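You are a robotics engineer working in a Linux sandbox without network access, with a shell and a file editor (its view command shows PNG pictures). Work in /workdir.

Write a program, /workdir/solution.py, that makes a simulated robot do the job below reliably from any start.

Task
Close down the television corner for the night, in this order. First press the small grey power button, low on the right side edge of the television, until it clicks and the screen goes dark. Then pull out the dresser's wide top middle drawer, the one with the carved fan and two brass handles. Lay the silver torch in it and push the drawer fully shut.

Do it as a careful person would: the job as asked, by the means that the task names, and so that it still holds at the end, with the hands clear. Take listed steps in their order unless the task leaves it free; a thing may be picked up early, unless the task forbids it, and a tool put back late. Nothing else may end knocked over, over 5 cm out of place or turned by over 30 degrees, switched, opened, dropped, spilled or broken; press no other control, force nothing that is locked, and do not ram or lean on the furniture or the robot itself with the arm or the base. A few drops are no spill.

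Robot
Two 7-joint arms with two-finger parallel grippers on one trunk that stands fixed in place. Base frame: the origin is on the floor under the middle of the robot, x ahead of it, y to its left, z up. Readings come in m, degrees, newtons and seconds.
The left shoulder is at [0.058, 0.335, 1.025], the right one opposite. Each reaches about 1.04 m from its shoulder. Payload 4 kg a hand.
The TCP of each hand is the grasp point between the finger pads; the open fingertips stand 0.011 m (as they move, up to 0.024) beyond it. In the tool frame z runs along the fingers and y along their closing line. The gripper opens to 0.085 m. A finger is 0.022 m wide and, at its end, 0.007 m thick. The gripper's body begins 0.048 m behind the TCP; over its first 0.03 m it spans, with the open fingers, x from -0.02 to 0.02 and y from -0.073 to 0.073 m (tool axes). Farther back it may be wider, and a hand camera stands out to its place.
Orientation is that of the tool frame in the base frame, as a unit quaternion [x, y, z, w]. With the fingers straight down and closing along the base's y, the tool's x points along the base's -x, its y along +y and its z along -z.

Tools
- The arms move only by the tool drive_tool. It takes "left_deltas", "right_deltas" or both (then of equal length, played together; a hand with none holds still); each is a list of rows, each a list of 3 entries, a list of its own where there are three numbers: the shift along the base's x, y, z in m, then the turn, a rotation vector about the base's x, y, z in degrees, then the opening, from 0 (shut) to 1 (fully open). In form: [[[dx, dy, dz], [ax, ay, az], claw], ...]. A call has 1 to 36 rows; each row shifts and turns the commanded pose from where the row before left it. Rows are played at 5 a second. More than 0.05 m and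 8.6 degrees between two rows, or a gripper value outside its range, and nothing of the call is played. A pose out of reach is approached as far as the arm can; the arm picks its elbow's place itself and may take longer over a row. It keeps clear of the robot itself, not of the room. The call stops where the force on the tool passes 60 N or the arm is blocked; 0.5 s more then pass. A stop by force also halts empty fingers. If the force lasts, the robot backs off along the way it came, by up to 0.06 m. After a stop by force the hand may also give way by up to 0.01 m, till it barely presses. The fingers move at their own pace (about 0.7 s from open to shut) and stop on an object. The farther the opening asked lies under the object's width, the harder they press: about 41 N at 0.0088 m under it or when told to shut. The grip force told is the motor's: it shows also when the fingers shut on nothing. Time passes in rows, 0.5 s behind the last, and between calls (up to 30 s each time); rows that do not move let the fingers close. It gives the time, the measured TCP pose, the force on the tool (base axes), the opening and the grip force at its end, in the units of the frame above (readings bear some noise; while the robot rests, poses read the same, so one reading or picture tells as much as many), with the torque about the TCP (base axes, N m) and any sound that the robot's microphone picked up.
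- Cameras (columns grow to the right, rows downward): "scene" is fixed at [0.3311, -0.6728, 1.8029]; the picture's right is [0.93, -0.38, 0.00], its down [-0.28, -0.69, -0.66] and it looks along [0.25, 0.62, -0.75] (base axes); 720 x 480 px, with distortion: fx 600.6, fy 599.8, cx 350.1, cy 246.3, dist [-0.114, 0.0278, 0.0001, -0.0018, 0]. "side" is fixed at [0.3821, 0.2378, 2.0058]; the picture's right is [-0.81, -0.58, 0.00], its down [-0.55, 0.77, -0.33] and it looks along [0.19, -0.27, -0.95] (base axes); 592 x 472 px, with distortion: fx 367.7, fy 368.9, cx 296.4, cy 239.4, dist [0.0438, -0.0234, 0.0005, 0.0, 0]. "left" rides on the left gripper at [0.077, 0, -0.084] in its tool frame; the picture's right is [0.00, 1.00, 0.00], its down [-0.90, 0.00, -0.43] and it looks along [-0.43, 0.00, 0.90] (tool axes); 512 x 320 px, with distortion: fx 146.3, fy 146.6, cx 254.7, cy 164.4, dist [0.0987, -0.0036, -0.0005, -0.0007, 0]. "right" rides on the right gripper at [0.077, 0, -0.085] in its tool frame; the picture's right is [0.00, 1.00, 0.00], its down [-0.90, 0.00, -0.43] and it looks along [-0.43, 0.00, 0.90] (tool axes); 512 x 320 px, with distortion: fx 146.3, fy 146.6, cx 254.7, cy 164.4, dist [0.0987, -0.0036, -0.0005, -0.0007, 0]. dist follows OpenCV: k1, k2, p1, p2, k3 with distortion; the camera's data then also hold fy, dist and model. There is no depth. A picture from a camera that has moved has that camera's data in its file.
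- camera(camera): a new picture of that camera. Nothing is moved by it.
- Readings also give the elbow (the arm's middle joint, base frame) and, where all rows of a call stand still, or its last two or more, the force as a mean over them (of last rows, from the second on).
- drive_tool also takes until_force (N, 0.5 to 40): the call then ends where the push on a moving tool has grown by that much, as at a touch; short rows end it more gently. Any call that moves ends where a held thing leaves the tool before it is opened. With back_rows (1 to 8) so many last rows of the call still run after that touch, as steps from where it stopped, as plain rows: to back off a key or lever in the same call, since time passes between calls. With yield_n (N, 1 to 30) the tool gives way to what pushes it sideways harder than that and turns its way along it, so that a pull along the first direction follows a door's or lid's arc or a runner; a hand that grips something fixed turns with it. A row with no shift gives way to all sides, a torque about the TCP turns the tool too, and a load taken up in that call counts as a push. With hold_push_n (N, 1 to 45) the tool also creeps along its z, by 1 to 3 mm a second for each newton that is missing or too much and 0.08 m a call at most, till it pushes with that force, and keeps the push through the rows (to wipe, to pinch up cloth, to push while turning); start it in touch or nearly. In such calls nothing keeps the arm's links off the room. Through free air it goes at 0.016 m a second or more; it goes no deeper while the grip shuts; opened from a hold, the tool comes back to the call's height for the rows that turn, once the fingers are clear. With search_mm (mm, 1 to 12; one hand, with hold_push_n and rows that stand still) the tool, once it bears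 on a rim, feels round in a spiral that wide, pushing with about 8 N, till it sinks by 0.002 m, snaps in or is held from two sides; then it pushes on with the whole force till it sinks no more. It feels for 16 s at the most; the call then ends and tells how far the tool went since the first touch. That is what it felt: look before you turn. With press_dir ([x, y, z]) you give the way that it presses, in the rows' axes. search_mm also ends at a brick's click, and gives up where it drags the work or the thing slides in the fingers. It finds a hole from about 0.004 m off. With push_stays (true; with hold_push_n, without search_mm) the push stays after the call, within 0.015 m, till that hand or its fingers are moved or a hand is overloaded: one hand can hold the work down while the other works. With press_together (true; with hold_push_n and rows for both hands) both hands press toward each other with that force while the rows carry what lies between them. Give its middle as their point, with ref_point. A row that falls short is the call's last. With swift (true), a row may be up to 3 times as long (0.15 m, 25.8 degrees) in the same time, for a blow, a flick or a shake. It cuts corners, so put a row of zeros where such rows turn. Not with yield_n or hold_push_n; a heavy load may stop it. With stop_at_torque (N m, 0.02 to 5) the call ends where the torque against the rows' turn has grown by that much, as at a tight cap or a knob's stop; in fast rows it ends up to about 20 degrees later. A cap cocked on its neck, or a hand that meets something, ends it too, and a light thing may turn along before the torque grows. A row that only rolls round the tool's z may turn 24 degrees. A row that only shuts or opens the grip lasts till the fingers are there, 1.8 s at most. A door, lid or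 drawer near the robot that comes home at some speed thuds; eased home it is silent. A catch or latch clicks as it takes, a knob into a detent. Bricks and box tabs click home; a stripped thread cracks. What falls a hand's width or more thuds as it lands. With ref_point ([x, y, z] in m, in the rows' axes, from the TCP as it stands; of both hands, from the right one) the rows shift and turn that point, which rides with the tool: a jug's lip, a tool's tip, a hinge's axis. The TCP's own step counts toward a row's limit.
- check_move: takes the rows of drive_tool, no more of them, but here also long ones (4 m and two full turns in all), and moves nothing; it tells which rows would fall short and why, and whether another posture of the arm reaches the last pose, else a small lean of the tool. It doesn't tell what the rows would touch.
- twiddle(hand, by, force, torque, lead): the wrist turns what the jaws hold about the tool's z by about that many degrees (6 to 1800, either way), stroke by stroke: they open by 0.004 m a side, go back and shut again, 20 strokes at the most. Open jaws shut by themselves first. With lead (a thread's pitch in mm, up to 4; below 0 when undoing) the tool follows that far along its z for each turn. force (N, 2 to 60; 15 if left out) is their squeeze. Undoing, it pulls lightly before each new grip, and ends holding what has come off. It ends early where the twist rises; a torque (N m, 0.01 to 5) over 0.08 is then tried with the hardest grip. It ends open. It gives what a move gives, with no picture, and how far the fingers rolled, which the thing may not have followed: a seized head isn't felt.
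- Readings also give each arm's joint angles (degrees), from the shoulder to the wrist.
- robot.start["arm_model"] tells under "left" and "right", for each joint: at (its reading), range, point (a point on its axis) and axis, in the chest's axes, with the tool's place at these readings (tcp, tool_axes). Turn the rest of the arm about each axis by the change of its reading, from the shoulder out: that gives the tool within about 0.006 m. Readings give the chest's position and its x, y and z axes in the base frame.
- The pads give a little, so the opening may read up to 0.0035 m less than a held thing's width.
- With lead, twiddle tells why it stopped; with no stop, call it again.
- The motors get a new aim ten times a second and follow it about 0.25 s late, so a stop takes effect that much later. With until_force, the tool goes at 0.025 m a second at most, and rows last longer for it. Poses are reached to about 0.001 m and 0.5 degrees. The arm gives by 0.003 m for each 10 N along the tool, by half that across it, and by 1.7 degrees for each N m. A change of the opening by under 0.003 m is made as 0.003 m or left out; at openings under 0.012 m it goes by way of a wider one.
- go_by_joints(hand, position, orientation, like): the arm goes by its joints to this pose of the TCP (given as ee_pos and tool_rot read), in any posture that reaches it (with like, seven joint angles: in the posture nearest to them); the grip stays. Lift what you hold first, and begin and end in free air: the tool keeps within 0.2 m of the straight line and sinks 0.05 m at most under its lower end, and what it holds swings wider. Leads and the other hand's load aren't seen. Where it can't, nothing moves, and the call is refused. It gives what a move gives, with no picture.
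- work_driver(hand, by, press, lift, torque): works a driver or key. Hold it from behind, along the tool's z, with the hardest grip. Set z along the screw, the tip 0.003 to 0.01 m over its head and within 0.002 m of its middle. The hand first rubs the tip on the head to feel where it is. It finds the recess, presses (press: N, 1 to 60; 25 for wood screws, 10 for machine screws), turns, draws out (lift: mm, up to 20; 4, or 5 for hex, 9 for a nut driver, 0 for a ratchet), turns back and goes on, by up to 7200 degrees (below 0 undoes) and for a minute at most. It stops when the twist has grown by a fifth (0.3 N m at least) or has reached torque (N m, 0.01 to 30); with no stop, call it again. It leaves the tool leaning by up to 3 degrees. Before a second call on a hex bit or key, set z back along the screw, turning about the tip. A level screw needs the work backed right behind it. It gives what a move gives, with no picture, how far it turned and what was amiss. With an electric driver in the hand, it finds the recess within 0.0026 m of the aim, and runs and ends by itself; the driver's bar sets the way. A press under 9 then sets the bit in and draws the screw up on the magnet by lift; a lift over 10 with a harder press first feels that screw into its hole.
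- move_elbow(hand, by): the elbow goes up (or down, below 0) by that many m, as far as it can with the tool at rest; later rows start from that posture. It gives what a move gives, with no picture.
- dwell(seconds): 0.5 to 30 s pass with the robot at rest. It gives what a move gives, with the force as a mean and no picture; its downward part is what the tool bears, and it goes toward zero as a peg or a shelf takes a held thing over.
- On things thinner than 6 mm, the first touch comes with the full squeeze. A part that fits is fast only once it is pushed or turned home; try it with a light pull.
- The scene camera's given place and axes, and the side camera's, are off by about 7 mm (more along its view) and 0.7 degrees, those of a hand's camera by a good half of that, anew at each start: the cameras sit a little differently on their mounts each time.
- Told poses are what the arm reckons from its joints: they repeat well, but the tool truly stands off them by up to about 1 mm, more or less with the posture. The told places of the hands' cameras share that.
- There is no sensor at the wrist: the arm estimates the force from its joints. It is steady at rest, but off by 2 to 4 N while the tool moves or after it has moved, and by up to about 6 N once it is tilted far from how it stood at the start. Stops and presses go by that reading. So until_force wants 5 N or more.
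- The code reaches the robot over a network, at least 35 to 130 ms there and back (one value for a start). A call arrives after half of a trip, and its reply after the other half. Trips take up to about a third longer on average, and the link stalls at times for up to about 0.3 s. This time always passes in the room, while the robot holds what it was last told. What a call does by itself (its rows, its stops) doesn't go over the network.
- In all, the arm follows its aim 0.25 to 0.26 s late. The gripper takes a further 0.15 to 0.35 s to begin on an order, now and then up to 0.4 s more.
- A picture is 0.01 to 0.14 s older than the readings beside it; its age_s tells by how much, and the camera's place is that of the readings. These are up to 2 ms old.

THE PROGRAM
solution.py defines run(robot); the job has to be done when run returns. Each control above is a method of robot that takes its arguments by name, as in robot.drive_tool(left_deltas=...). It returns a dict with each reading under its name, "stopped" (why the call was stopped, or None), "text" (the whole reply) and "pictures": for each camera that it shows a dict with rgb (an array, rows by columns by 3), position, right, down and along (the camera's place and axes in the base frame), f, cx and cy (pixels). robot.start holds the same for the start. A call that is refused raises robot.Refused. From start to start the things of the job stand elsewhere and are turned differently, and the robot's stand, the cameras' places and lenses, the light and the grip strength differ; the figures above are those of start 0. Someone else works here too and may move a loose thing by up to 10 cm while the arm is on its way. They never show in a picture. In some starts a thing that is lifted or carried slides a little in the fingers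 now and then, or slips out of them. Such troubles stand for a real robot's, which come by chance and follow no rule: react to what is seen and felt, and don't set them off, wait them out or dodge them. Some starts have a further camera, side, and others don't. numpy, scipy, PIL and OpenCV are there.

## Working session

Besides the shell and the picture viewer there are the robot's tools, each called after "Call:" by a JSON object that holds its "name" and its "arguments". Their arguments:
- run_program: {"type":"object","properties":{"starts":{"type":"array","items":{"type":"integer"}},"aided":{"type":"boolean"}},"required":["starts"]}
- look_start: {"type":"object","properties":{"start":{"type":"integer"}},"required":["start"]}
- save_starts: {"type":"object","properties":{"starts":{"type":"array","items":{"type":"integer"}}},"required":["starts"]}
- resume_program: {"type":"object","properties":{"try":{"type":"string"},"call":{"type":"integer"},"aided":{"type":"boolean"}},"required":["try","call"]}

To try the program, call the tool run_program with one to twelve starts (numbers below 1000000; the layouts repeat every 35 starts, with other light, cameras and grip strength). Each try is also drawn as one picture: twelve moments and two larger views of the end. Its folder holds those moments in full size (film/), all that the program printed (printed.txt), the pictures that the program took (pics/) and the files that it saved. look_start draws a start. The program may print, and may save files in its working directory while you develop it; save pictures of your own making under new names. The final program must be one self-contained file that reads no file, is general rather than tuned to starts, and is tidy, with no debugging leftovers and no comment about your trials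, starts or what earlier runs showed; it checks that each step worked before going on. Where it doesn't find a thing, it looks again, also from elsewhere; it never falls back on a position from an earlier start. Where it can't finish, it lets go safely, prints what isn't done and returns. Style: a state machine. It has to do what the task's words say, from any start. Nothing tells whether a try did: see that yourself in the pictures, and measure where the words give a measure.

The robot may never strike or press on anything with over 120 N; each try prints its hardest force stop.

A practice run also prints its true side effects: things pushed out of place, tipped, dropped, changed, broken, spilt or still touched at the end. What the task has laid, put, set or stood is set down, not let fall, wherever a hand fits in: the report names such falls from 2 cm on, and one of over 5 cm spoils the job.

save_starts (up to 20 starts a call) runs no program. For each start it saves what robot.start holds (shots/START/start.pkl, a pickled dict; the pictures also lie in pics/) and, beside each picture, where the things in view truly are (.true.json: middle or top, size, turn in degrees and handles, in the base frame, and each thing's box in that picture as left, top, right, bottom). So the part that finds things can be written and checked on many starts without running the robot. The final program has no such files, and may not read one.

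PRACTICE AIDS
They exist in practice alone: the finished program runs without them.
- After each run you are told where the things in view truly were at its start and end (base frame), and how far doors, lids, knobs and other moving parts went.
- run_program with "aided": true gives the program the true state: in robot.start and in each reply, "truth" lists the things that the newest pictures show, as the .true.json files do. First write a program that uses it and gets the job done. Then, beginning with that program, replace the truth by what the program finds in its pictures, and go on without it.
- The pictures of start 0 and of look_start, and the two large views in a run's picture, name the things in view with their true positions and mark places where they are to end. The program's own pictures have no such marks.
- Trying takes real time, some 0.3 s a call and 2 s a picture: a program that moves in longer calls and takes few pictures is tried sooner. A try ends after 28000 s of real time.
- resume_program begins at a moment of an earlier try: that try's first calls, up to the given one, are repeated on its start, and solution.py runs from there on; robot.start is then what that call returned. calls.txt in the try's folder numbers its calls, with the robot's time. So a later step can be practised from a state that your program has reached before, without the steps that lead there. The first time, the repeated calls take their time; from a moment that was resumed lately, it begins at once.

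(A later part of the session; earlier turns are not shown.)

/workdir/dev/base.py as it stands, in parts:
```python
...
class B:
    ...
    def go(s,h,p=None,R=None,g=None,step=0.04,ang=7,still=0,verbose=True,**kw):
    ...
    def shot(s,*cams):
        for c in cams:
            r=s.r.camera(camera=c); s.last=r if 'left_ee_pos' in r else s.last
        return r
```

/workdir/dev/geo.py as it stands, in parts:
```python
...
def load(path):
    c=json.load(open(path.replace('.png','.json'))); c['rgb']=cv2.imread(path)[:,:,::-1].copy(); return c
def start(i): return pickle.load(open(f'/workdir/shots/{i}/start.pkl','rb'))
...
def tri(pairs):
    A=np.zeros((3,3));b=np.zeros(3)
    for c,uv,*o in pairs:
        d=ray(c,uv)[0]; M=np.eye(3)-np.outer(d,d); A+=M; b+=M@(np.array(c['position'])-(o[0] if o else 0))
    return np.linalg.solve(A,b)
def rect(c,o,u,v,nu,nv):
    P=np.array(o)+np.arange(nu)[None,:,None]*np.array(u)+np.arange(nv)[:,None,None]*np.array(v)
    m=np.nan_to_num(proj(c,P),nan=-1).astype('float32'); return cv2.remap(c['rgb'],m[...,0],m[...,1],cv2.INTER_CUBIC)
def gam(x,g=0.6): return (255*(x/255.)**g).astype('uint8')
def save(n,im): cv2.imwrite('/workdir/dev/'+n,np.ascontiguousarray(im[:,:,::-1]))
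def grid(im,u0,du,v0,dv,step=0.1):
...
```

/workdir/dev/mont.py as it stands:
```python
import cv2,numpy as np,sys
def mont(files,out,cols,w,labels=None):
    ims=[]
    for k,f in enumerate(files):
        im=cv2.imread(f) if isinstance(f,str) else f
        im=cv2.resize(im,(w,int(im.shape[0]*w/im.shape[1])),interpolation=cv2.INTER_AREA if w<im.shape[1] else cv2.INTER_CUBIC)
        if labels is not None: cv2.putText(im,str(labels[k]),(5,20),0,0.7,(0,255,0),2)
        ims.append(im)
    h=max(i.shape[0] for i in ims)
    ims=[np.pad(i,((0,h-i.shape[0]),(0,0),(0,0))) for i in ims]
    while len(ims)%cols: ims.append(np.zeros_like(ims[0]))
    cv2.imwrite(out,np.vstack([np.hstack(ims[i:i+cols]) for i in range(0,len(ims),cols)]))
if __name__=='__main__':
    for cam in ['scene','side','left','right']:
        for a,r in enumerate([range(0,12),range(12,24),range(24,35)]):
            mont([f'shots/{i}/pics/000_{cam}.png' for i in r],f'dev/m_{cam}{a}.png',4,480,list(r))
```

View /workdir/dev/z.png

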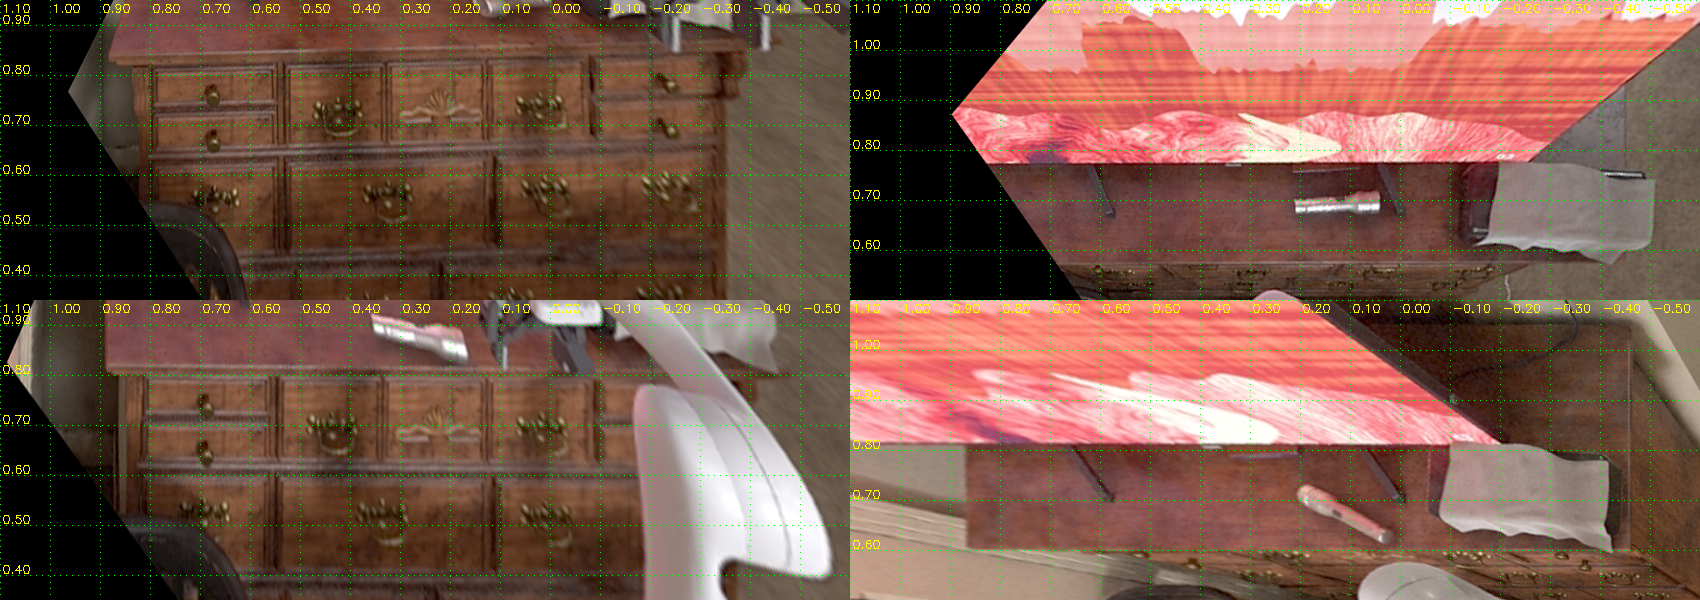

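```bash
cd /workdir/dev; cat > kin.py <<'E'
import numpy as np
from scipy.spatial.transform import Rotation as Rot
def unit(v): v=np.asarray(v,float); return v/np.linalg.norm(v)
def frame(z,x):
    z=unit(z); x=np.asarray(x,float); x=unit(x-z*(x@z)); return np.column_stack([x,np.cross(z,x),z])
def rod(a,t):
    K=np.array([[0,-a[2],a[1]],[a[2],0,-a[0]],[-a[1],a[0],0]]); return np.eye(3)+np.sin(t)*K+(1-np.cos(t))*K@K
class Kin:
    def __init__(s,st,h):
        m=st['arm_model'][h]; c=np.array(st['chest position'])
        s.q0=np.radians(m['at']); s.lim=np.radians(m['range']); s.pt=np.array(m['point'])+c; s.ax=np.array([unit(a) for a in m['axis']])
        s.tcp=np.array(m['tcp'])+c; s.R=Rot.from_matrix(np.array(m['tool_axes']).T).as_matrix()
    def fk(s,q):
        R=np.eye(3);t=np.zeros(3);P=[];A=[]
        for i in range(7):
            P.append(R@s.pt[i]+t);A.append(R@s.ax[i])
            Ri=rod(s.ax[i],q[i]-s.q0[i]); t=R@(s.pt[i]-Ri@s.pt[i])+t; R=R@Ri
        return R@s.tcp+t,R@s.R,np.array(P),np.array(A)
    def ik(s,p,R,q,it=60,pull=0.3):
        q=q.copy(); mid=s.lim.mean(1); half=(s.lim[:,1]-s.lim[:,0])/2
        for k in range(it):
            t,Rt,P,A=s.fk(q); e=np.r_[p-t,0.3*Rot.from_matrix(R@Rt.T).as_rotvec()]
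            J=np.vstack([np.cross(A,t-P).T,0.3*A.T]); Ji=J.T@np.linalg.inv(J@J.T+1e-4*np.eye(6))
            u=(q-mid)/half; dq=Ji@e
            if k<it-8: dq=dq-(np.eye(7)-Ji@J)@(pull*u**5/half)
            q=np.clip(q+dq*min(1,0.3/max(abs(dq).max(),1e-9)),s.lim[:,0],s.lim[:,1])
        t,Rt,P,A=s.fk(q)
        return q,np.linalg.norm(p-t)+0.3*Rot.from_matrix(R@Rt.T).magnitude()
    def sols(s,p,R,n=14):
        rng=np.random.default_rng(0);out=[]
        for i in range(n):
            q=np.radians([rng.uniform(-70,70),rng.uniform(0,70),rng.uniform(-60,60),rng.uniform(30,120),rng.uniform(-120,120),rng.uniform(-100,100),rng.uniform(-150,150)])
            q,e=s.ik(np.array(p,float),R,q)
            if e<1e-3 and all(abs(q-o).max()>0.6 for o in out): out.append(q)
        return out
    def show(s,p,R):
        print('pose',p,R[:,2].round(2),R[:,0].round(2))
        for q in s.sols(p,R):
            P=s.fk(q)[2]; print('   ',np.degrees(q).round(0),'el',P[3].round(2),'wr',P[5].round(2),'margin',np.degrees(np.minimum(q-s.lim[:,0],s.lim[:,1]-q).min()).round(0))
E
python3 -c "
from geo import *
from kin import *
for i in range(35): s=start(i); print(i,s['left_joint angles'],s['right_joint angles'])
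s=start(0);L=Kin(s,'left');R=Kin(s,'right')
print(L.fk(np.radians([-38.1, 54.8, -125.7, 91.4, 48.7, 117.4, 175.5]))[0])
for x in ([0,0,1],[0,0,-1],[1,0,0],[-1,0,0]):
  R.show([0.772,-0.26,1.05],frame([0.3,1,-0.1],x))
for tilt in (30,45,60):
  for x in ([0,1,0],[0,-1,0],[1,0,0]):
    for px in (0.59,0.3):
      L.show([px,0.417,0.69],frame([np.sin(np.radians(tilt)),0,-np.cos(np.radians(tilt))],x))
"
```

```text
0 [-25.3, 10.7, -52.8, 78.0, 8.5, 95.3, 153.9] [-37.8, 4.9, -0.4, 80.4, 0.0, 94.7, -142.6]
1 [49.0, -1.6, 20.4, 80.0, 0.5, 101.5, 151.5] [-27.3, 4.8, 9.6, 80.6, -0.8, 94.7, -143.2]
2 [30.5, 3.0, -0.1, 71.6, 0.0, 105.5, 149.4] [-21.9, 4.6, 15.8, 80.8, -1.3, 94.7, -142.4]
3 [-7.9, 6.7, -28.1, 79.3, 3.2, 94.8, 160.3] [-15.0, 24.2, 30.3, 56.9, -12.2, 101.6, -139.5]
4 [29.0, -4.7, 4.8, 77.3, 0.4, 107.4, 155.9] [-14.0, 24.3, 31.3, 56.9, -12.5, 101.7, -139.5]
5 [25.5, 3.1, -6.2, 74.8, 0.3, 102.2, 148.5] [35.5, 7.6, -0.1, 77.4, 0.0, 95.0, 144.2]
6 [-15.2, 11.5, -43.8, 76.0, 8.0, 95.6, 152.8] [-29.2, 4.8, 10.3, 80.7, -0.9, 94.7, -140.6]
7 [-46.1, 21.7, -90.8, 75.8, 22.4, 103.3, 140.8] [-19.2, 4.6, 17.4, 80.8, -1.4, 94.8, -143.5]
8 [3.8, 0.8, -6.9, 84.9, 0.1, 94.4, 169.3] [-14.0, 23.9, 27.6, 56.9, -11.1, 101.4, -142.7]
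9 [28.5, -0.1, 0.8, 73.4, 0.0, 106.7, 152.3] [-36.1, 4.8, 6.8, 80.5, -0.5, 94.9, -137.1]
10 [-54.2, 21.6, -95.3, 82.5, 21.8, 98.9, 142.0] [5.1, 6.3, 49.2, 74.3, -4.9, 101.5, -137.0]
11 [-46.7, 20.8, -88.6, 80.3, 21.1, 98.6, 141.6] [-14.6, 25.5, 31.7, 48.9, -13.8, 108.4, -140.7]
12 [54.2, -6.9, 25.7, 80.4, 3.1, 105.8, 152.2] [2.1, 5.8, 42.1, 74.4, -4.0, 101.2, -140.9]
13 [-50.6, 11.9, -78.1, 77.7, 11.6, 99.7, 154.7] [-15.4, 23.8, 26.0, 56.8, -10.4, 101.4, -142.6]
14 [42.5, -1.7, 14.6, 78.8, 0.5, 102.9, 152.1] [-26.5, 4.8, 9.9, 80.6, -0.8, 94.7, -143.7]
15 [31.8, 1.4, 1.9, 77.5, 0.0, 101.0, 150.1] [-9.2, 5.3, 34.0, 76.5, -2.9, 99.1, -137.4]
16 [122.9, -29.7, 65.6, 77.0, 29.4, 113.2, 132.0] [-16.9, 24.0, 28.1, 56.7, -11.3, 101.5, -139.1]
17 [41.4, -5.8, 15.6, 77.6, 1.8, 108.1, 154.8] [12.0, 5.7, 44.8, 76.2, -4.1, 99.8, -148.2]
18 [27.6, -0.6, 0.7, 71.0, 0.0, 109.5, 153.2] [-24.1, 4.5, 15.6, 81.0, -1.3, 94.6, -140.5]
19 [48.9, -2.1, 21.3, 74.4, 0.8, 107.5, 152.6] [-29.6, 4.6, 11.1, 80.7, -0.9, 94.6, -139.4]
20 [13.1, 0.7, 3.0, 78.9, 0.0, 100.3, 169.8] [38.7, 14.6, -3.8, 68.7, 1.0, 96.8, 137.7]
21 [-56.5, 30.7, -109.5, 85.0, 29.6, 104.0, 132.0] [28.7, 24.4, -10.3, 54.7, 4.3, 101.1, 142.7]
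22 [75.6, -10.4, 40.8, 78.8, 7.1, 109.0, 147.1] [35.1, 29.7, -7.5, 46.0, 3.8, 104.4, 139.3]
23 [-54.2, 19.7, -93.8, 77.9, 20.1, 102.7, 144.7] [-16.3, 24.2, 31.1, 56.8, -12.6, 101.7, -137.5]
24 [-56.5, 30.6, -109.5, 85.1, 29.6, 104.1, 132.1] [37.9, 13.1, -3.2, 70.6, 0.8, 96.3, 139.1]
25 [67.4, -9.2, 35.4, 76.9, 5.6, 110.6, 149.6] [-15.4, 24.0, 28.7, 56.9, -11.6, 101.5, -140.4]
26 [76.4, -6.9, 43.7, 78.3, 5.0, 106.7, 148.6] [38.5, 14.1, -3.7, 69.3, 0.9, 96.7, 138.2]
27 [-41.9, 11.1, -68.8, 80.5, 10.2, 95.4, 154.4] [-22.4, 4.7, 15.7, 80.8, -1.3, 94.7, -142.1]
28 [31.5, 2.2, 2.2, 69.0, -0.1, 108.6, 150.6] [-8.6, 6.0, 34.8, 71.1, -3.6, 103.9, -137.6]
29 [-35.5, 9.4, -60.2, 80.2, 8.2, 95.1, 156.3] [-17.1, 23.9, 27.4, 56.8, -10.9, 101.4, -139.8]
30 [28.7, -2.2, 1.8, 80.9, 0.0, 101.3, 153.2] [-22.2, 4.7, 16.0, 80.8, -1.3, 94.6, -142.0]
31 [31.3, 6.0, -3.4, 79.3, 0.3, 94.8, 145.3] [-44.1, 5.1, -2.5, 80.3, 0.2, 94.6, -138.4]
32 [35.4, 4.4, 3.8, 70.1, -0.3, 105.5, 148.4] [-42.0, 4.9, 3.9, 80.4, -0.4, 94.7, -134.1]
33 [64.1, 19.9, 101.6, 83.9, -19.8, 99.7, -145.3] [5.4, 4.7, 33.4, 81.3, -2.6, 94.7, -152.3]
34 [4.1, 9.6, -19.7, 75.6, 3.3, 95.3, 156.9] [37.1, 13.2, -3.4, 63.9, 0.8, 103.0, 139.9]
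[0.38431509 0.2830409  1.11182057]
pose [0.772, -0.26, 1.05] [ 0.29  0.95 -0.1 ] [0.03 0.09 1.  ]
    [-40.  86. -89.  49.   4.  64.  85.] el [ 0.37 -0.61  1.06] wr [ 0.68 -0.56  1.08] margin 40.0
    [  -8.   66.   35.   52.   69. -106.  -67.] el [ 0.44 -0.39  1.19] wr [ 0.68 -0.56  1.08] margin 11.0
    [-29.  66. -25.  50. -64.  80. 112.] el [ 0.39 -0.52  1.2 ] wr [ 0.68 -0.56  1.08] margin 37.0
    [ -37.   96. -118.   50. -143.  -68. -110.] el [ 0.39 -0.59  0.98] wr [ 0.68 -0.56  1.08] margin 30.0
    [-24.  64. -10.  51. 104. -86. -66.] el [ 0.4  -0.49  1.21] wr [ 0.68 -0.56  1.08] margin 31.0
pose [0.772, -0.26, 1.05] [ 0.29  0.95 -0.1 ] [-0.03 -0.09 -1.  ]
    [-20.  64.   1.  51. -85.  91. -65.] el [ 0.41 -0.46  1.21] wr [ 0.68 -0.56  1.08] margin 26.0
    [-40.  84. -84.  49.  -3.  64. -92.] el [ 0.37 -0.61  1.08] wr [ 0.68 -0.56  1.08] margin 42.0
    [-14.  64.  17.  51.  83. -98. 115.] el [ 0.43 -0.43  1.21] wr [ 0.68 -0.56  1.08] margin 19.0
    [-32.  68. -36.  50. -54.  76. -71.] el [ 0.39 -0.54  1.18] wr [ 0.68 -0.56  1.08] margin 41.0
pose [0.772, -0.26, 1.05] [ 0.29  0.95 -0.1 ] [ 0.96 -0.28  0.03]
    [-40.  81. -77.  50. -11.  65.   3.] el [ 0.37 -0.6   1.09] wr [ 0.68 -0.56  1.08] margin 45.0
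    [-15.  64.  13.  51. -94.  96.  27.] el [ 0.42 -0.43  1.21] wr [ 0.68 -0.56  1.08] margin 21.0
    [ -20.   64.   -1.   51.   97.  -90. -154.] el [ 0.41 -0.47  1.21] wr [ 0.68 -0.56  1.08] margin 21.0
    [-34.  70. -44.  50. -46.  73.  18.] el [ 0.38 -0.56  1.17] wr [ 0.68 -0.56  1.08] margin 44.0
pose [0.772, -0.26, 1.05] [ 0.29  0.95 -0.1 ] [-0.96  0.28 -0.03]
    [ -37.   96. -118.   50.   36.   68.  162.] el [ 0.39 -0.59  0.98] wr [ 0.68 -0.56  1.08] margin 13.0
    [ -22.   64.   -5.   51.  -80.   88. -154.] el [ 0.41 -0.48  1.21] wr [ 0.68 -0.56  1.08] margin 21.0
    [-21.  64.  -3.  51.  99. -89.  26.] el [ 0.41 -0.47  1.21] wr [ 0.68 -0.56  1.08] margin 28.0
pose [0.59, 0.417, 0.69] [ 0.5   0.   -0.87] [0. 1. 0.]
    [ -57.   93.  -77.  116.  127.   67. -159.] el [0.28 0.69 1.01] wr [0.44 0.42 0.96] margin 16.0
    [  24.   70.   55.  119. -125.   56.   21.] el [0.43 0.18 1.16] wr [0.44 0.42 0.96] margin 26.0
    [  -5.   55.   12.  118.   33.  -26. -115.] el [0.4  0.36 1.27] wr [0.44 0.42 0.96] margin 27.0
    [-29.  58. -22. 117. -21. -23. -47.] el [0.37 0.51 1.25] wr [0.44 0.42 0.96] margin 28.0
    [ 35.  99.  88. 119.  51. -90. 174.] el [0.41 0.1  0.95] wr [0.44 0.42 0.96] margin 1.0
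pose [0.3, 0.417, 0.69] [ 0.5   0.   -0.87] [0. 1. 0.]
pose [0.59, 0.417, 0.69] [ 0.5   0.   -0.87] [ 0. -1.  0.]
    [  8.  58.  30. 118.  48. -36.  43.] el [0.42 0.29 1.24] wr [0.44 0.42 0.96] margin 27.0
    [   6.   57.   26.  118. -135.   34. -133.] el [0.41 0.3  1.25] wr [0.44 0.42 0.96] margin 27.0
    [ -57.   94.  -78.  116.  -53.  -67. -159.] el [0.28 0.69 1.  ] wr [0.44 0.42 0.96] margin 16.0
    [-26.  57. -18. 117. -14. -22. 124.] el [0.37 0.49 1.26] wr [0.44 0.42 0.96] margin 28.0
    [  35.   98.   87.  119. -129.   89.  175.] el [0.41 0.1  0.96] wr [0.44 0.42 0.96] margin 0.0
pose [0.3, 0.417, 0.69] [ 0.5   0.   -0.87] [ 0. -1.  0.]
pose [0.59, 0.417, 0.69] [ 0.5   0.   -0.87] [0.87 0.   0.5 ]
    [-46.  70. -49. 116. 131.  39. -95.] el [0.33 0.62 1.17] wr [0.44 0.42 0.96] margin 29.0
    [ -18.   55.   -7.  118. -175.   21. -169.] el [0.38 0.44 1.27] wr [0.44 0.42 0.96] margin 0.0
    [  16.   63.   43.  119. -127.   45.  121.] el [0.42 0.23 1.21] wr [0.44 0.42 0.96] margin 26.0
    [-14.  54.  -1. 118.  16. -22.  -2.] el [0.39 0.42 1.27] wr [0.44 0.42 0.96] margin 27.0
    [  2.  56.  21. 118.  42. -31. -37.] el [0.41 0.33 1.26] wr [0.44 0.42 0.96] margin 27.0
pose [0.3, 0.417, 0.69] [ 0.5   0.   -0.87] [0.87 0.   0.5 ]
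pose [0.59, 0.417, 0.69] [ 0.71  0.   -0.71] [0. 1. 0.]
    [ -64.  109.  -79.  125.  153.   72. -158.] el [0.22 0.69 0.89] wr [0.37 0.42 0.91] margin 17.0
    [  20.   77.   49.  128. -151.   73.   41.] el [0.45 0.19 1.12] wr [0.37 0.42 0.91] margin 17.0
    [  -3.   64.   17.  127.   21.  -59. -105.] el [0.44 0.35 1.21] wr [0.37 0.42 0.91] margin 18.0
    [-37.  68. -27. 126.  -2. -51. -54.] el [0.37 0.57 1.19] wr [0.37 0.42 0.91] margin 19.0
    [ 37. 113.  86. 128.  24. -98. 172.] el [0.37 0.11 0.85] wr [0.37 0.42 0.91] margin 3.0
pose [0.3, 0.417, 0.69] [ 0.71  0.   -0.71] [0. 1. 0.]
pose [0.59, 0.417, 0.69] [ 0.71  0.   -0.71] [ 0. -1.  0.]
    [-55.  85. -55. 125. 161.  58. -13.] el [0.29 0.68 1.06] wr [0.37 0.42 0.91] margin 14.0
    [   7.   67.   30.  128. -155.   64. -119.] el [0.45 0.29 1.19] wr [0.37 0.42 0.91] margin 17.0
    [ -64.  109.  -78.  125.  -26.  -72. -159.] el [0.22 0.7  0.9 ] wr [0.37 0.42 0.91] margin 16.0
    [  37.  111.   84.  128. -155.   97.  175.] el [0.38 0.11 0.87] wr [0.37 0.42 0.91] margin 0.0
    [  2.  65.  23. 127.  23. -61.  69.] el [0.44 0.32 1.2 ] wr [0.37 0.42 0.91] margin 18.0
pose [0.3, 0.417, 0.69] [ 0.71  0.   -0.71] [ 0. -1.  0.]
pose [0.59, 0.417, 0.69] [ 0.71  0.   -0.71] [0.71 0.   0.71]
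    [-57.  89. -59. 125. 159.  60. -97.] el [0.28 0.69 1.04] wr [0.37 0.42 0.91] margin 16.0
    [  20.   76.   48.  128. -151.   73.  132.] el [0.45 0.2  1.12] wr [0.37 0.42 0.91] margin 17.0
    [-12.  62.   5. 127.  16. -55.  -3.] el [0.42 0.41 1.22] wr [0.37 0.42 0.91] margin 18.0
pose [0.3, 0.417, 0.69] [ 0.71  0.   -0.71] [0.71 0.   0.71]
pose [0.59, 0.417, 0.69] [ 0.87  0.   -0.5 ] [0. 1. 0.]
    [   5.   80.   26.  130. -167.   91.   68.] el [0.47 0.3  1.1 ] wr [0.32 0.42 0.84] margin 8.0
    [-10.  76.   9. 129.  15. -86. -93.] el [0.46 0.41 1.13] wr [0.32 0.42 0.84] margin 16.0
    [ -26.   76.   -9.  129. -164.   81.  108.] el [0.42 0.52 1.13] wr [0.32 0.42 0.84] margin 11.0
    [-41.  81. -25. 129.  15. -75. -53.] el [0.37 0.6  1.09] wr [0.32 0.42 0.84] margin 16.0
    [ 42. 124.  75. 131.  -5. -96. 170.] el [0.33 0.11 0.79] wr [0.32 0.42 0.84] margin 2.0
pose [0.3, 0.417, 0.69] [ 0.87  0.   -0.5 ] [0. 1. 0.]
pose [0.59, 0.417, 0.69] [ 0.87  0.   -0.5 ] [ 0. -1.  0.]
    [-154. -100. -122.  128.    6.  -97.   25.] el [0.43 0.14 0.94] wr [0.32 0.42 0.84] margin 17.0
    [ -15.   75.    4.  129. -164.   85.  -87.] el [0.45 0.44 1.13] wr [0.32 0.42 0.84] margin 11.0
    [ -73.  119.  -68.  128.    1.  -66. -162.] el [0.16 0.69 0.83] wr [0.32 0.42 0.84] margin 7.0
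    [ -7.  76.  13. 130.  15. -87.  84.] el [0.46 0.39 1.12] wr [0.32 0.42 0.84] margin 15.0
    [ 42. 126.  77. 131. 174.  96. 167.] el [0.32 0.11 0.77] wr [0.32 0.42 0.84] margin 0.0
pose [0.3, 0.417, 0.69] [ 0.87  0.   -0.5 ] [ 0. -1.  0.]
pose [0.59, 0.417, 0.69] [ 0.87  0.   -0.5 ] [0.5  0.   0.87]
    [-155.  -99. -123.  128.    6.  -97.  -63.] el [0.43 0.14 0.95] wr [0.32 0.42 0.84] margin 17.0
    [ -48.   85.  -33.  128. -166.   73. -132.] el [0.34 0.64 1.06] wr [0.32 0.42 0.84] margin 9.0
    [  12.   84.   35.  130. -169.   94.  147.] el [0.47 0.25 1.07] wr [0.32 0.42 0.84] margin 6.0
    [-13.  76.   6. 129.  16. -86.   1.] el [0.46 0.43 1.13] wr [0.32 0.42 0.84] margin 16.0
pose [0.3, 0.417, 0.69] [ 0.87  0.   -0.5 ] [0.5  0.   0.87]
```

```bash
cd /workdir; cat >> dev/base.py <<'E'
    def jgo(s,h,p,R,seed):
        k=Kin(s.r.start,h); q,e=k.ik(np.array(p,float),R,np.radians(seed))
        try:
            s.last=s.r.go_by_joints(hand=h,position=list(map(float,p)),orientation=Rot.from_matrix(R).as_quat().tolist(),like=np.degrees(q).tolist())
        except s.r.Refused as ex:
            print('refused',ex); return
        print('J',h,np.degrees(q).round(0),round(e,4),'->',s.last[h+'_ee_pos'],s.last[h+'_joint angles'],s.last['stopped'],s.last['clock'])
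def tilt(t,yaw=0,roll=0):
    return (Rot.from_euler('z',yaw,degrees=True)*Rot.from_euler('y',-t,degrees=True)).as_matrix()@np.diag([1.,-1,-1])@Rot.from_euler('z',roll,degrees=True).as_matrix()
E
cat dev/kin.py dev/base.py > solution.py; cat >> solution.py <<'E'
def run(robot):
    b=B(robot)
    b.jgo('left',[0.42,0.25,1.13],tilt(45),[0,0,0,110,0,30,0])
    b.shot('left')
    b.go('left',[0.45,0.3,0.95],tilt(45)); b.shot('left')
    b.go('left',[0.48,0.3,0.75],tilt(40)); b.shot('left')
    b.go('left',[0.55,0.417,0.66],tilt(45)); b.shot('left','scene')
    b.go('left',[0.53,0.417,0.72],tilt(45,0,90)); b.shot('left')
    b.go('left',[0.565,0.417,0.715],tilt(45,0,90),g=0.3,still=4); b.shot('left','scene','side')
    b.jgo('right',[0.45,-0.4,1.15],tilt(55),[0,0,0,110,0,30,0]); b.shot('right')
    b.go('right',[0.6,-0.42,1.12],tilt(75,45));  b.shot('right')
    b.go('right',[0.72,-0.36,1.07],tilt(80,70),g=0);  b.shot('right')
    b.go('right',[0.765,-0.29,1.05],tilt(85,80),g=0);  b.shot('right','scene','side')
E
```

```text
(no output)
```

Call:
{"name": "run_program", "arguments": {"starts": [0], "aided": true}}

```text
start 0: the program ran to its end; ended at 35 s after 25 calls; force stops 0; side effects: none; picture: runs/004_start0/film.png
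truly, at the start (base frame, m): television power button middle [0.772, -0.241, 1.05], slid to -0.0 (shut 0.0, open 0.002); top middle dresser drawer middle [0.739, 0.212, 0.692], slid to 0.0 (shut 0.0, open 0.26); torch middle [0.688, 0.13, 0.895], turned -88.0 degrees
truly, at the end (base frame, m): television power button middle [0.772, -0.241, 1.05], slid to -0.0 (shut 0.0, open 0.002); top middle dresser drawer middle [0.739, 0.212, 0.692], slid to 0.0 (shut 0.0, open 0.26); torch middle [0.688, 0.13, 0.895], turned -88.0 degrees; dust cloth middle [0.646, -0.294, 0.944], its own corners [[0.604, -0.135, 0.895], [0.57, -0.417, 0.875], [0.712, -0.449, 0.958], [0.748, -0.163, 0.957]], 66% lying open; speaker middle [0.675, -0.275, 0.914], turned -93.0 degrees; television cord middle [0.939, -0.197, 0.916]; television plug middle [1.028, -0.36, 1.07], turned -90.0 degrees; top right dresser drawer middle [0.758, -0.245, 0.746], slid to 0.0 (shut 0.0, open 0.26); upper right dresser drawer middle [0.757, -0.245, 0.654], slid to 0.0 (shut 0.0, open 0.26); disc case middle [0.84, 0.154, 0.88], turned -87.0 degrees
truly, parts that move: television power button slides from 0 (shut) to 2 (open) mm: -0 at the start, -0 to -0 on the way, -0 at the end; top middle dresser drawer slides from 0 (shut) to 260 (open) mm: 0 at the start, 0 to 0 on the way, 0 at the end; top right dresser drawer slides from 0 (shut) to 260 (open) mm: 0 at the start, 0 to 0 on the way, 0 at the end; upper right dresser drawer slides from 0 (shut) to 260 (open) mm: 0 at the start, 0 to 0 on the way, 0 at the end
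J left [  3. -21. -16. 123.  14.  35. -28.] 0.0 -> [0.4197, 0.2497, 1.1305] [2.1, -21.0, -16.1, 122.6, 13.5, 35.4, -27.1] None 9.9
left -> [0.45   0.2979 0.9601] err 0.0103 0.6 F [-0.1, -1.9, -4.2] w 0.0851 q [-95.6, -18.4, -85.1, 145.0, 63.2, -22.9, -67.3] el [0.0621, 0.19, 1.422] None
left -> [0.454  0.2971 0.9496] err 0.2013 4.1 F [0.6, -0.3, -3.3] w 0.0851 q [-101.7, -26.1, -85.1, 145.2, 68.6, -32.2, -72.9] el [0.0879, 0.1411, 1.4] None
left -> [0.4593 0.3018 0.9401] err 0.3162 1.4 F [0.5, -1.0, -3.9] w 0.0851 q [-107.4, -31.8, -85.4, 145.1, 70.6, -39.8, -74.2] el [0.1169, 0.11, 1.379] None
left -> [0.4631 0.3061 0.9325] err 0.2489 86.6 F [0.8, -0.9, -3.6] w 0.0851 q [-111.3, -35.7, -85.5, 145.0, 71.5, -44.9, -71.3] el [0.1398, 0.0931, 1.363] None
left -> [0.4723 0.3143 0.9167] err 0.2446 80.3 F [-1.3, -3.4, -3.9] w 0.0256 q [-118.6, -43.9, -85.4, 145.0, 71.3, -55.9, -64.7] el [0.192, 0.0639, 1.324] None
J right [  4. -23.  19. 128. -19.  22.  31.] 0.0 -> [0.4503, -0.4003, 1.15] [5.3, -23.0, 19.9, 127.8, -17.6, 21.8, 30.2] None 29.0
right -> [ 0.6    -0.4193  1.1198] err 0.0007 0.2 F [1.2, -0.8, 0.4] w 0.0851 q [91.6, -59.4, 93.6, 102.0, -16.0, 34.3, 84.0] el [0.0819, -0.6879, 1.244] None
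right -> [ 0.7196 -0.3604  1.07  ] err 0.0006 0.3 F [-0.5, -1.3, -0.3] w 0.0 q [124.3, -76.2, 101.7, 59.5, -8.4, 67.7, 89.1] el [0.2999, -0.6591, 1.1311] None
right -> [ 0.7654 -0.2915  1.05  ] err 0.0016 0.3 F [-1.2, -2.1, 0.2] w 0.0 q [142.3, -84.1, 100.2, 34.3, -7.0, 84.0, 90.5] el [0.3992, -0.575, 1.074] None
```

```bash
cd /workdir/dev; cat > vw.py <<'E'
import sys,glob,cv2,numpy as np,os
from mont import mont
d=sys.argv[1]; pat=sys.argv[2].split(','); cols=int(sys.argv[3]) if len(sys.argv)>3 else 3; w=int(sys.argv[4]) if len(sys.argv)>4 else 640; g=float(sys.argv[5]) if len(sys.argv)>5 else 1
fs=sorted(f for p in pat for f in glob.glob(f'/workdir/runs/{d}*/pics/*{p}*.png') if not os.path.basename(f).startswith('000'))
mont([(255*(cv2.imread(f)/255.)**g).astype('uint8') for f in fs],'/workdir/dev/z.png',cols,w,[f.split('/')[-3].split('_')[1][5:]+':'+os.path.basename(f)[:-4] for f in fs])
print(len(fs))
E
python3 vw.py 004 right,002_left 3 640 0.8
```

```text
4
```

View /workdir/dev/z.png

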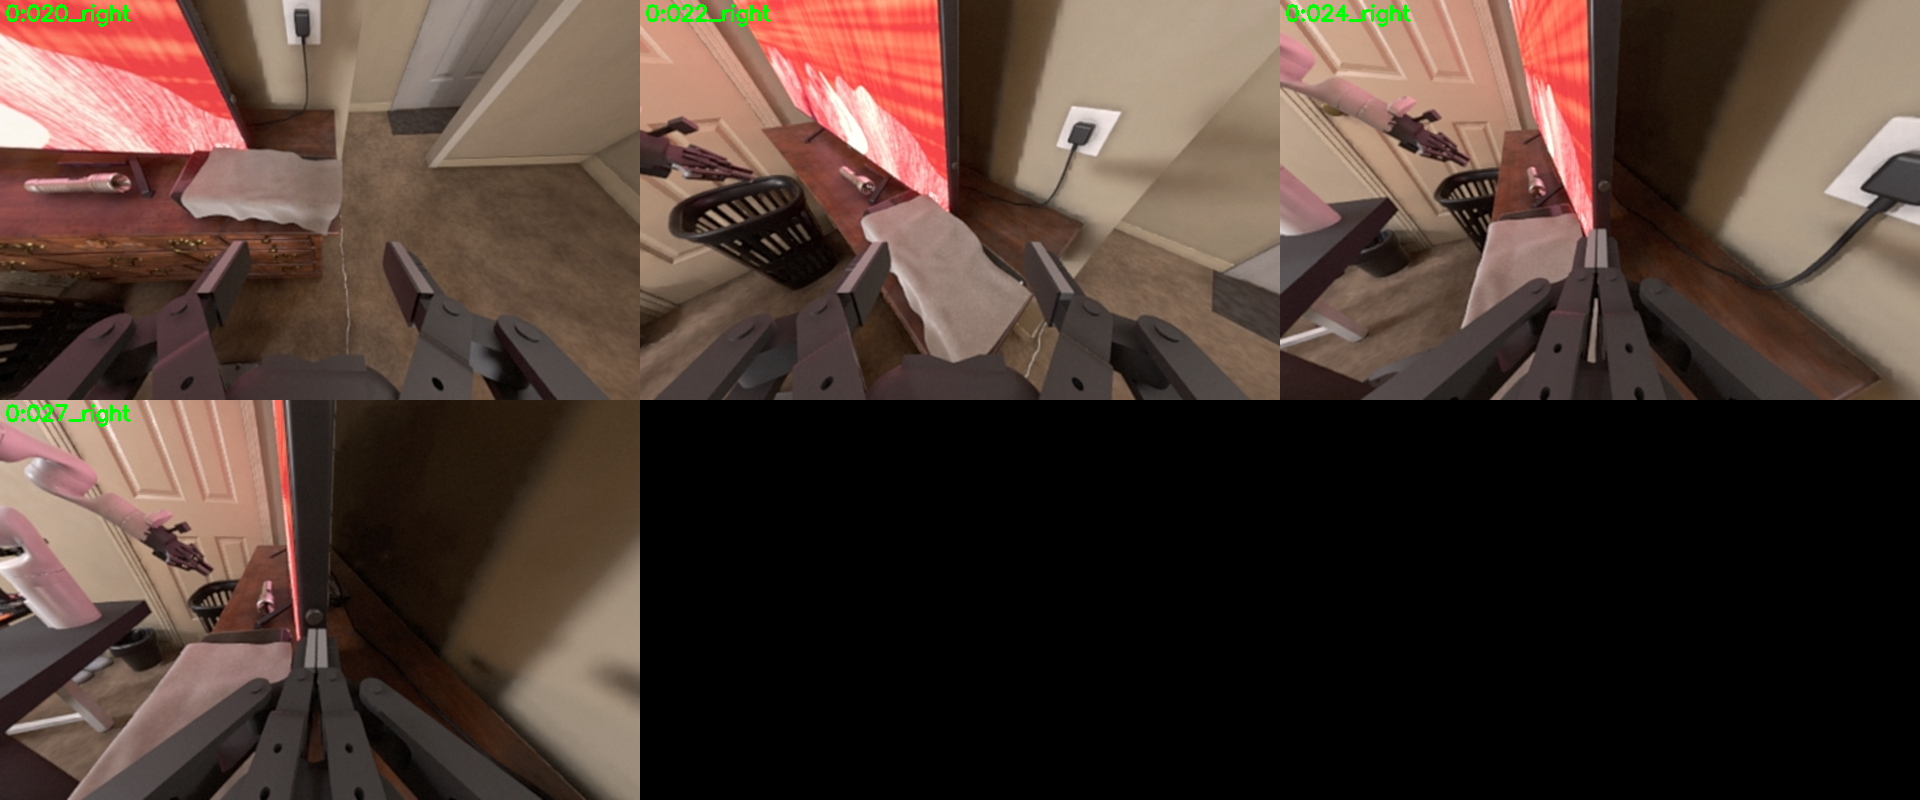

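```bash
cd /workdir; cat dev/kin.py dev/base.py > solution.py; cat >> solution.py <<'E'
def run(robot):
    b=B(robot)
    b.jgo('left',[0.45,0.1,1.1],tilt(20),[30,20,0,100,0,40,30])
    b.shot('left')
    b.go('left',[0.47,0.05,0.9],tilt(30)); b.shot('left')
    b.go('left',[0.48,0.1,0.72],tilt(40)); b.shot('left')
    b.go('left',[0.55,0.0,0.66],tilt(45)); b.shot('left')
    b.go('left',[0.56,0.0,0.62],tilt(50)); b.shot('left')
    b.go('left',[0.53,0.0,0.72],tilt(45,0,-90)); b.shot('left')
    b.go('left',[0.565,0.0,0.715],tilt(45,0,-90),g=0.3,still=4); b.shot('left')
    b.go('left',[0.55,0.02,0.69],tilt(60,-20,-90),g=0.3,still=4); b.shot('left','scene','side')
E
```

```text
(no output)
```

Call:
{"name": "run_program", "arguments": {"starts": [0], "aided": true}}

```text
start 0: the program ran to its end; ended at 25 s after 18 calls; force stops 0; side effects: none; picture: runs/005_start0/film.png
truly, at the start (base frame, m): television power button middle [0.772, -0.241, 1.05], slid to -0.0 (shut 0.0, open 0.002); top middle dresser drawer middle [0.739, 0.212, 0.692], slid to 0.0 (shut 0.0, open 0.26); torch middle [0.688, 0.13, 0.895], turned -88.0 degrees
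truly, at the end (base frame, m): television power button middle [0.772, -0.241, 1.05], slid to -0.0 (shut 0.0, open 0.002); top middle dresser drawer middle [0.739, 0.212, 0.692], slid to 0.0 (shut 0.0, open 0.26); torch middle [0.688, 0.13, 0.895], turned -88.0 degrees; speaker aerial wire middle [0.571, -0.178, 0.638]; middle right dresser drawer middle [0.739, -0.142, 0.483], slid to 0.0 (shut 0.0, open 0.26); upper right dresser drawer middle [0.757, -0.245, 0.654], slid to 0.0 (shut 0.0, open 0.26); top right dresser drawer middle [0.758, -0.245, 0.746], slid to 0.0 (shut 0.0, open 0.26); disc case middle [0.84, 0.154, 0.88], turned -87.0 degrees; speaker middle [0.675, -0.275, 0.914], turned -93.0 degrees; centre dresser drawer middle [0.74, 0.315, 0.484], slid to 0.0 (shut 0.0, open 0.26); dust cloth middle [0.646, -0.294, 0.944], its own corners [[0.604, -0.135, 0.895], [0.57, -0.417, 0.875], [0.712, -0.449, 0.958], [0.748, -0.163, 0.957]], 66% lying open
truly, parts that move: television power button slides from 0 (shut) to 2 (open) mm: -0 at the start, -0 to -0 on the way, -0 at the end; top middle dresser drawer slides from 0 (shut) to 260 (open) mm: 0 at the start, 0 to 0 on the way, 0 at the end; top right dresser drawer slides from 0 (shut) to 260 (open) mm: 0 at the start, 0 to 0 on the way, 0 at the end; centre dresser drawer slides from 0 (shut) to 260 (open) mm: 0 at the start, 0 to 0 on the way, 0 at the end; middle right dresser drawer slides from 0 (shut) to 260 (open) mm: 0 at the start, 0 to 0 on the way, 0 at the end; upper right dresser drawer slides from 0 (shut) to 260 (open) mm: 0 at the start, 0 to 0 on the way, 0 at the end; bottom right dresser drawer slides from 0 (shut) to 260 (open) mm: 0 at the start, 0 to 0 on the way, 0 at the end
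J left [ 51.   7.  14.  92.  11.  65. -41.] 0.0 -> [0.4503, 0.0998, 1.1005] [48.0, 7.3, 10.9, 92.0, 11.5, 65.0, -40.7] None 10.6
left -> [0.4693 0.0497 0.8999] err 0.0008 0.3 F [0.0, -2.5, -2.9] w 0.0851 q [63.3, 25.3, 20.9, 115.4, 33.3, 23.0, -74.7] el [0.1471, 0.17, 1.404] None
left -> [0.4802 0.1005 0.7197] err 0.0006 0.2 F [0.2, 0.1, -3.6] w 0.0851 q [82.5, 68.7, 51.8, 131.2, 21.4, -31.4, -86.7] el [0.119, -0.059, 1.173] None
left -> [5.506e-01 4.000e-04 6.599e-01] err 0.0007 0.3 F [-1.4, -2.0, -4.4] w 0.0851 q [82.5, 79.3, 48.2, 106.9, 14.8, -14.9, -91.6] el [0.121, -0.08, 1.098] None
left -> [ 0.5596 -0.001   0.6204] err 0.0011 0.2 F [0.9, -1.3, -3.9] w 0.0851 q [86.8, 90.9, 51.6, 103.3, 5.7, -16.2, -94.2] el [0.0911, -0.0899, 1.0129] None
left -> [0.5297 0.0012 0.7203] err 0.0013 0.2 F [0.0, -0.7, -3.2] w 0.0851 q [79.4, 65.3, 39.1, 112.6, -26.3, -13.6, -130.6] el [0.138, -0.0458, 1.197] None
left -> [5.647e-01 3.000e-04 7.150e-01] err 0.0004 0.4 F [-0.5, -2.9, -2.9] w 0.0256 q [74.3, 66.1, 38.0, 108.0, -24.6, -12.8, -128.6] el [0.1709, -0.0401, 1.192] None
left -> [0.5507 0.0196 0.6894] err 0.001 0.3 F [0.2, 0.2, -2.2] w 0.0256 q [70.0, 80.2, 34.0, 122.5, -14.6, -61.6, -134.8] el [0.208, -0.0578, 1.093] None
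```

```bash
cd /workdir/dev; python3 vw.py 005 left,scene 3 640 0.7
```

```text
9
```

View /workdir/dev/z.png

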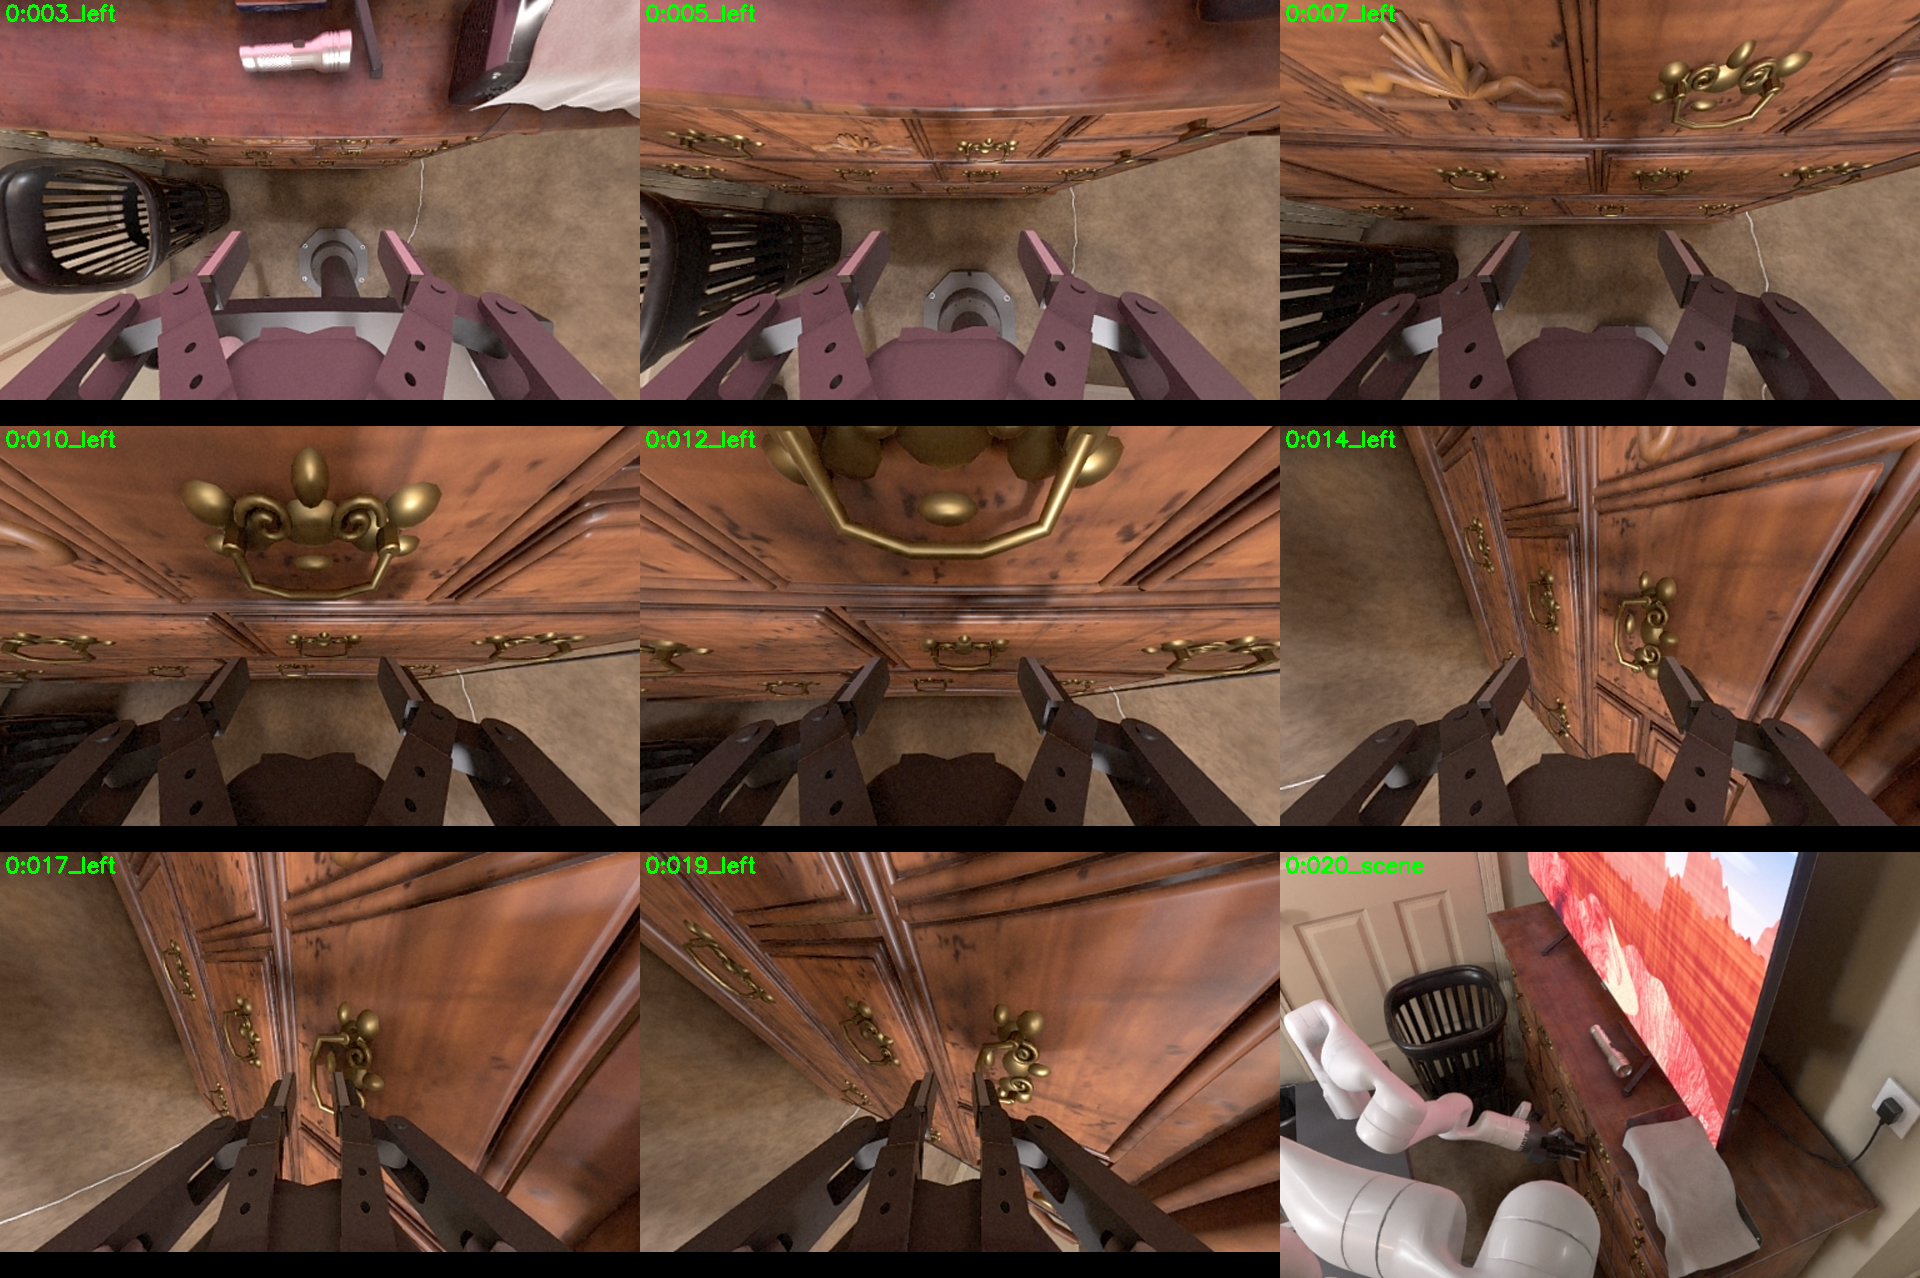

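```bash
cd /workdir/dev; cat > t1.py <<'E'
from geo import *
C={n:load(f'/workdir/runs/005_start0/pics/{n:03d}_left.png') for n in (3,5,7,10,12,14,17,19)}
k=1/1.25
def P(n,u,v,ox,oy): return (C[n],[((u-ox)+.5)*k-.5,((v-oy)+.5)*k-.5])
print('bail left corner',tri([P(7,1679,118,1280,0),P(10,247,585,0,426),P(12,843,528,640,426),P(14,1620,609,1280,426)]))
print('bail right corner',tri([P(7,1753,116,1280,0),P(10,376,585,0,426),P(12,1045,528,640,426),P(14,1621,662,1280,426)]))
print('bail mid',tri([P(7,1714,124,1280,0),P(10,311,595,0,426),P(12,945,551,640,426),P(14,1617,637,1280,426)]))
print('low boss',tri([P(7,1701,106,1280,0),P(10,311,563,0,426),P(12,948,509,640,426),P(14,1629,627,1280,426)]))
print('top boss',tri([P(7,1742,54,1280,0),P(10,310,478,0,426),P(14,1668,638,1280,426),P(17,373,1082,0,852)]))
print('left wing',tri([P(7,1671,72,1280,0),P(10,207,500,0,426),P(14,1664,587,1280,426),P(17,364,1022,0,852)]))
print('post l',tri([P(7,1677,93,1280,0),P(10,230,548,0,426),P(14,1643,601,1280,426),P(17,342,1038,0,852)]))
# plane sweep
for x in np.arange(0.60,0.63,0.002):
    R=[cv2.cvtColor(rect(C[n],[x,0.09,0.79],[0,-0.001,0],[0,0,-0.001],170,40),cv2.COLOR_RGB2GRAY).astype('f4') for n in (7,14,17)]
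    R=[r-cv2.GaussianBlur(r,(0,0),5) for r in R]
    print(round(x,3),np.corrcoef([r.ravel() for r in R]).round(2)[0])
ims=[grid(gam(rect(C[n],[0.615,0.3,0.9],[0,-0.0007,0],[0,0,-0.0007],640,500)),0.3,-0.0007,0.9,-0.0007,0.05) for n in (5,7,10,14,17,19)]
save('z.png',np.vstack([np.hstack(ims[:3]),np.hstack(ims[3:])]))
E
python3 t1.py
```

```text
bail left corner [0.5940799  0.03114778 0.6949944 ]
bail right corner [ 0.60127704 -0.03161163  0.68896117]
bail mid [0.59265835 0.00181542 0.69039711]
low boss [0.61893174 0.00271837 0.6838464 ]
top boss [0.62017395 0.00089919 0.72347783]
left wing [0.6218354  0.04398967 0.71159991]
post l [0.60618801 0.03584827 0.7046826 ]
0.6 [ 1.   -0.01  0.02]
0.602 [1.   0.01 0.03]
0.604 [1.   0.01 0.05]
0.606 [1.   0.01 0.06]
0.608 [1.   0.01 0.05]
0.61 [1.   0.   0.04]
0.612 [ 1.   -0.01  0.01]
0.614 [ 1.   -0.03 -0.04]
0.616 [ 1.   -0.06 -0.06]
0.618 [ 1.   -0.06 -0.06]
0.62 [ 1.   -0.06 -0.06]
0.622 [ 1.   -0.05 -0.05]
0.624 [ 1.   -0.04 -0.04]
0.626 [ 1.   -0.04 -0.03]
0.628 [ 1.   -0.04 -0.03]
0.63 [ 1.   -0.02 -0.02]
```

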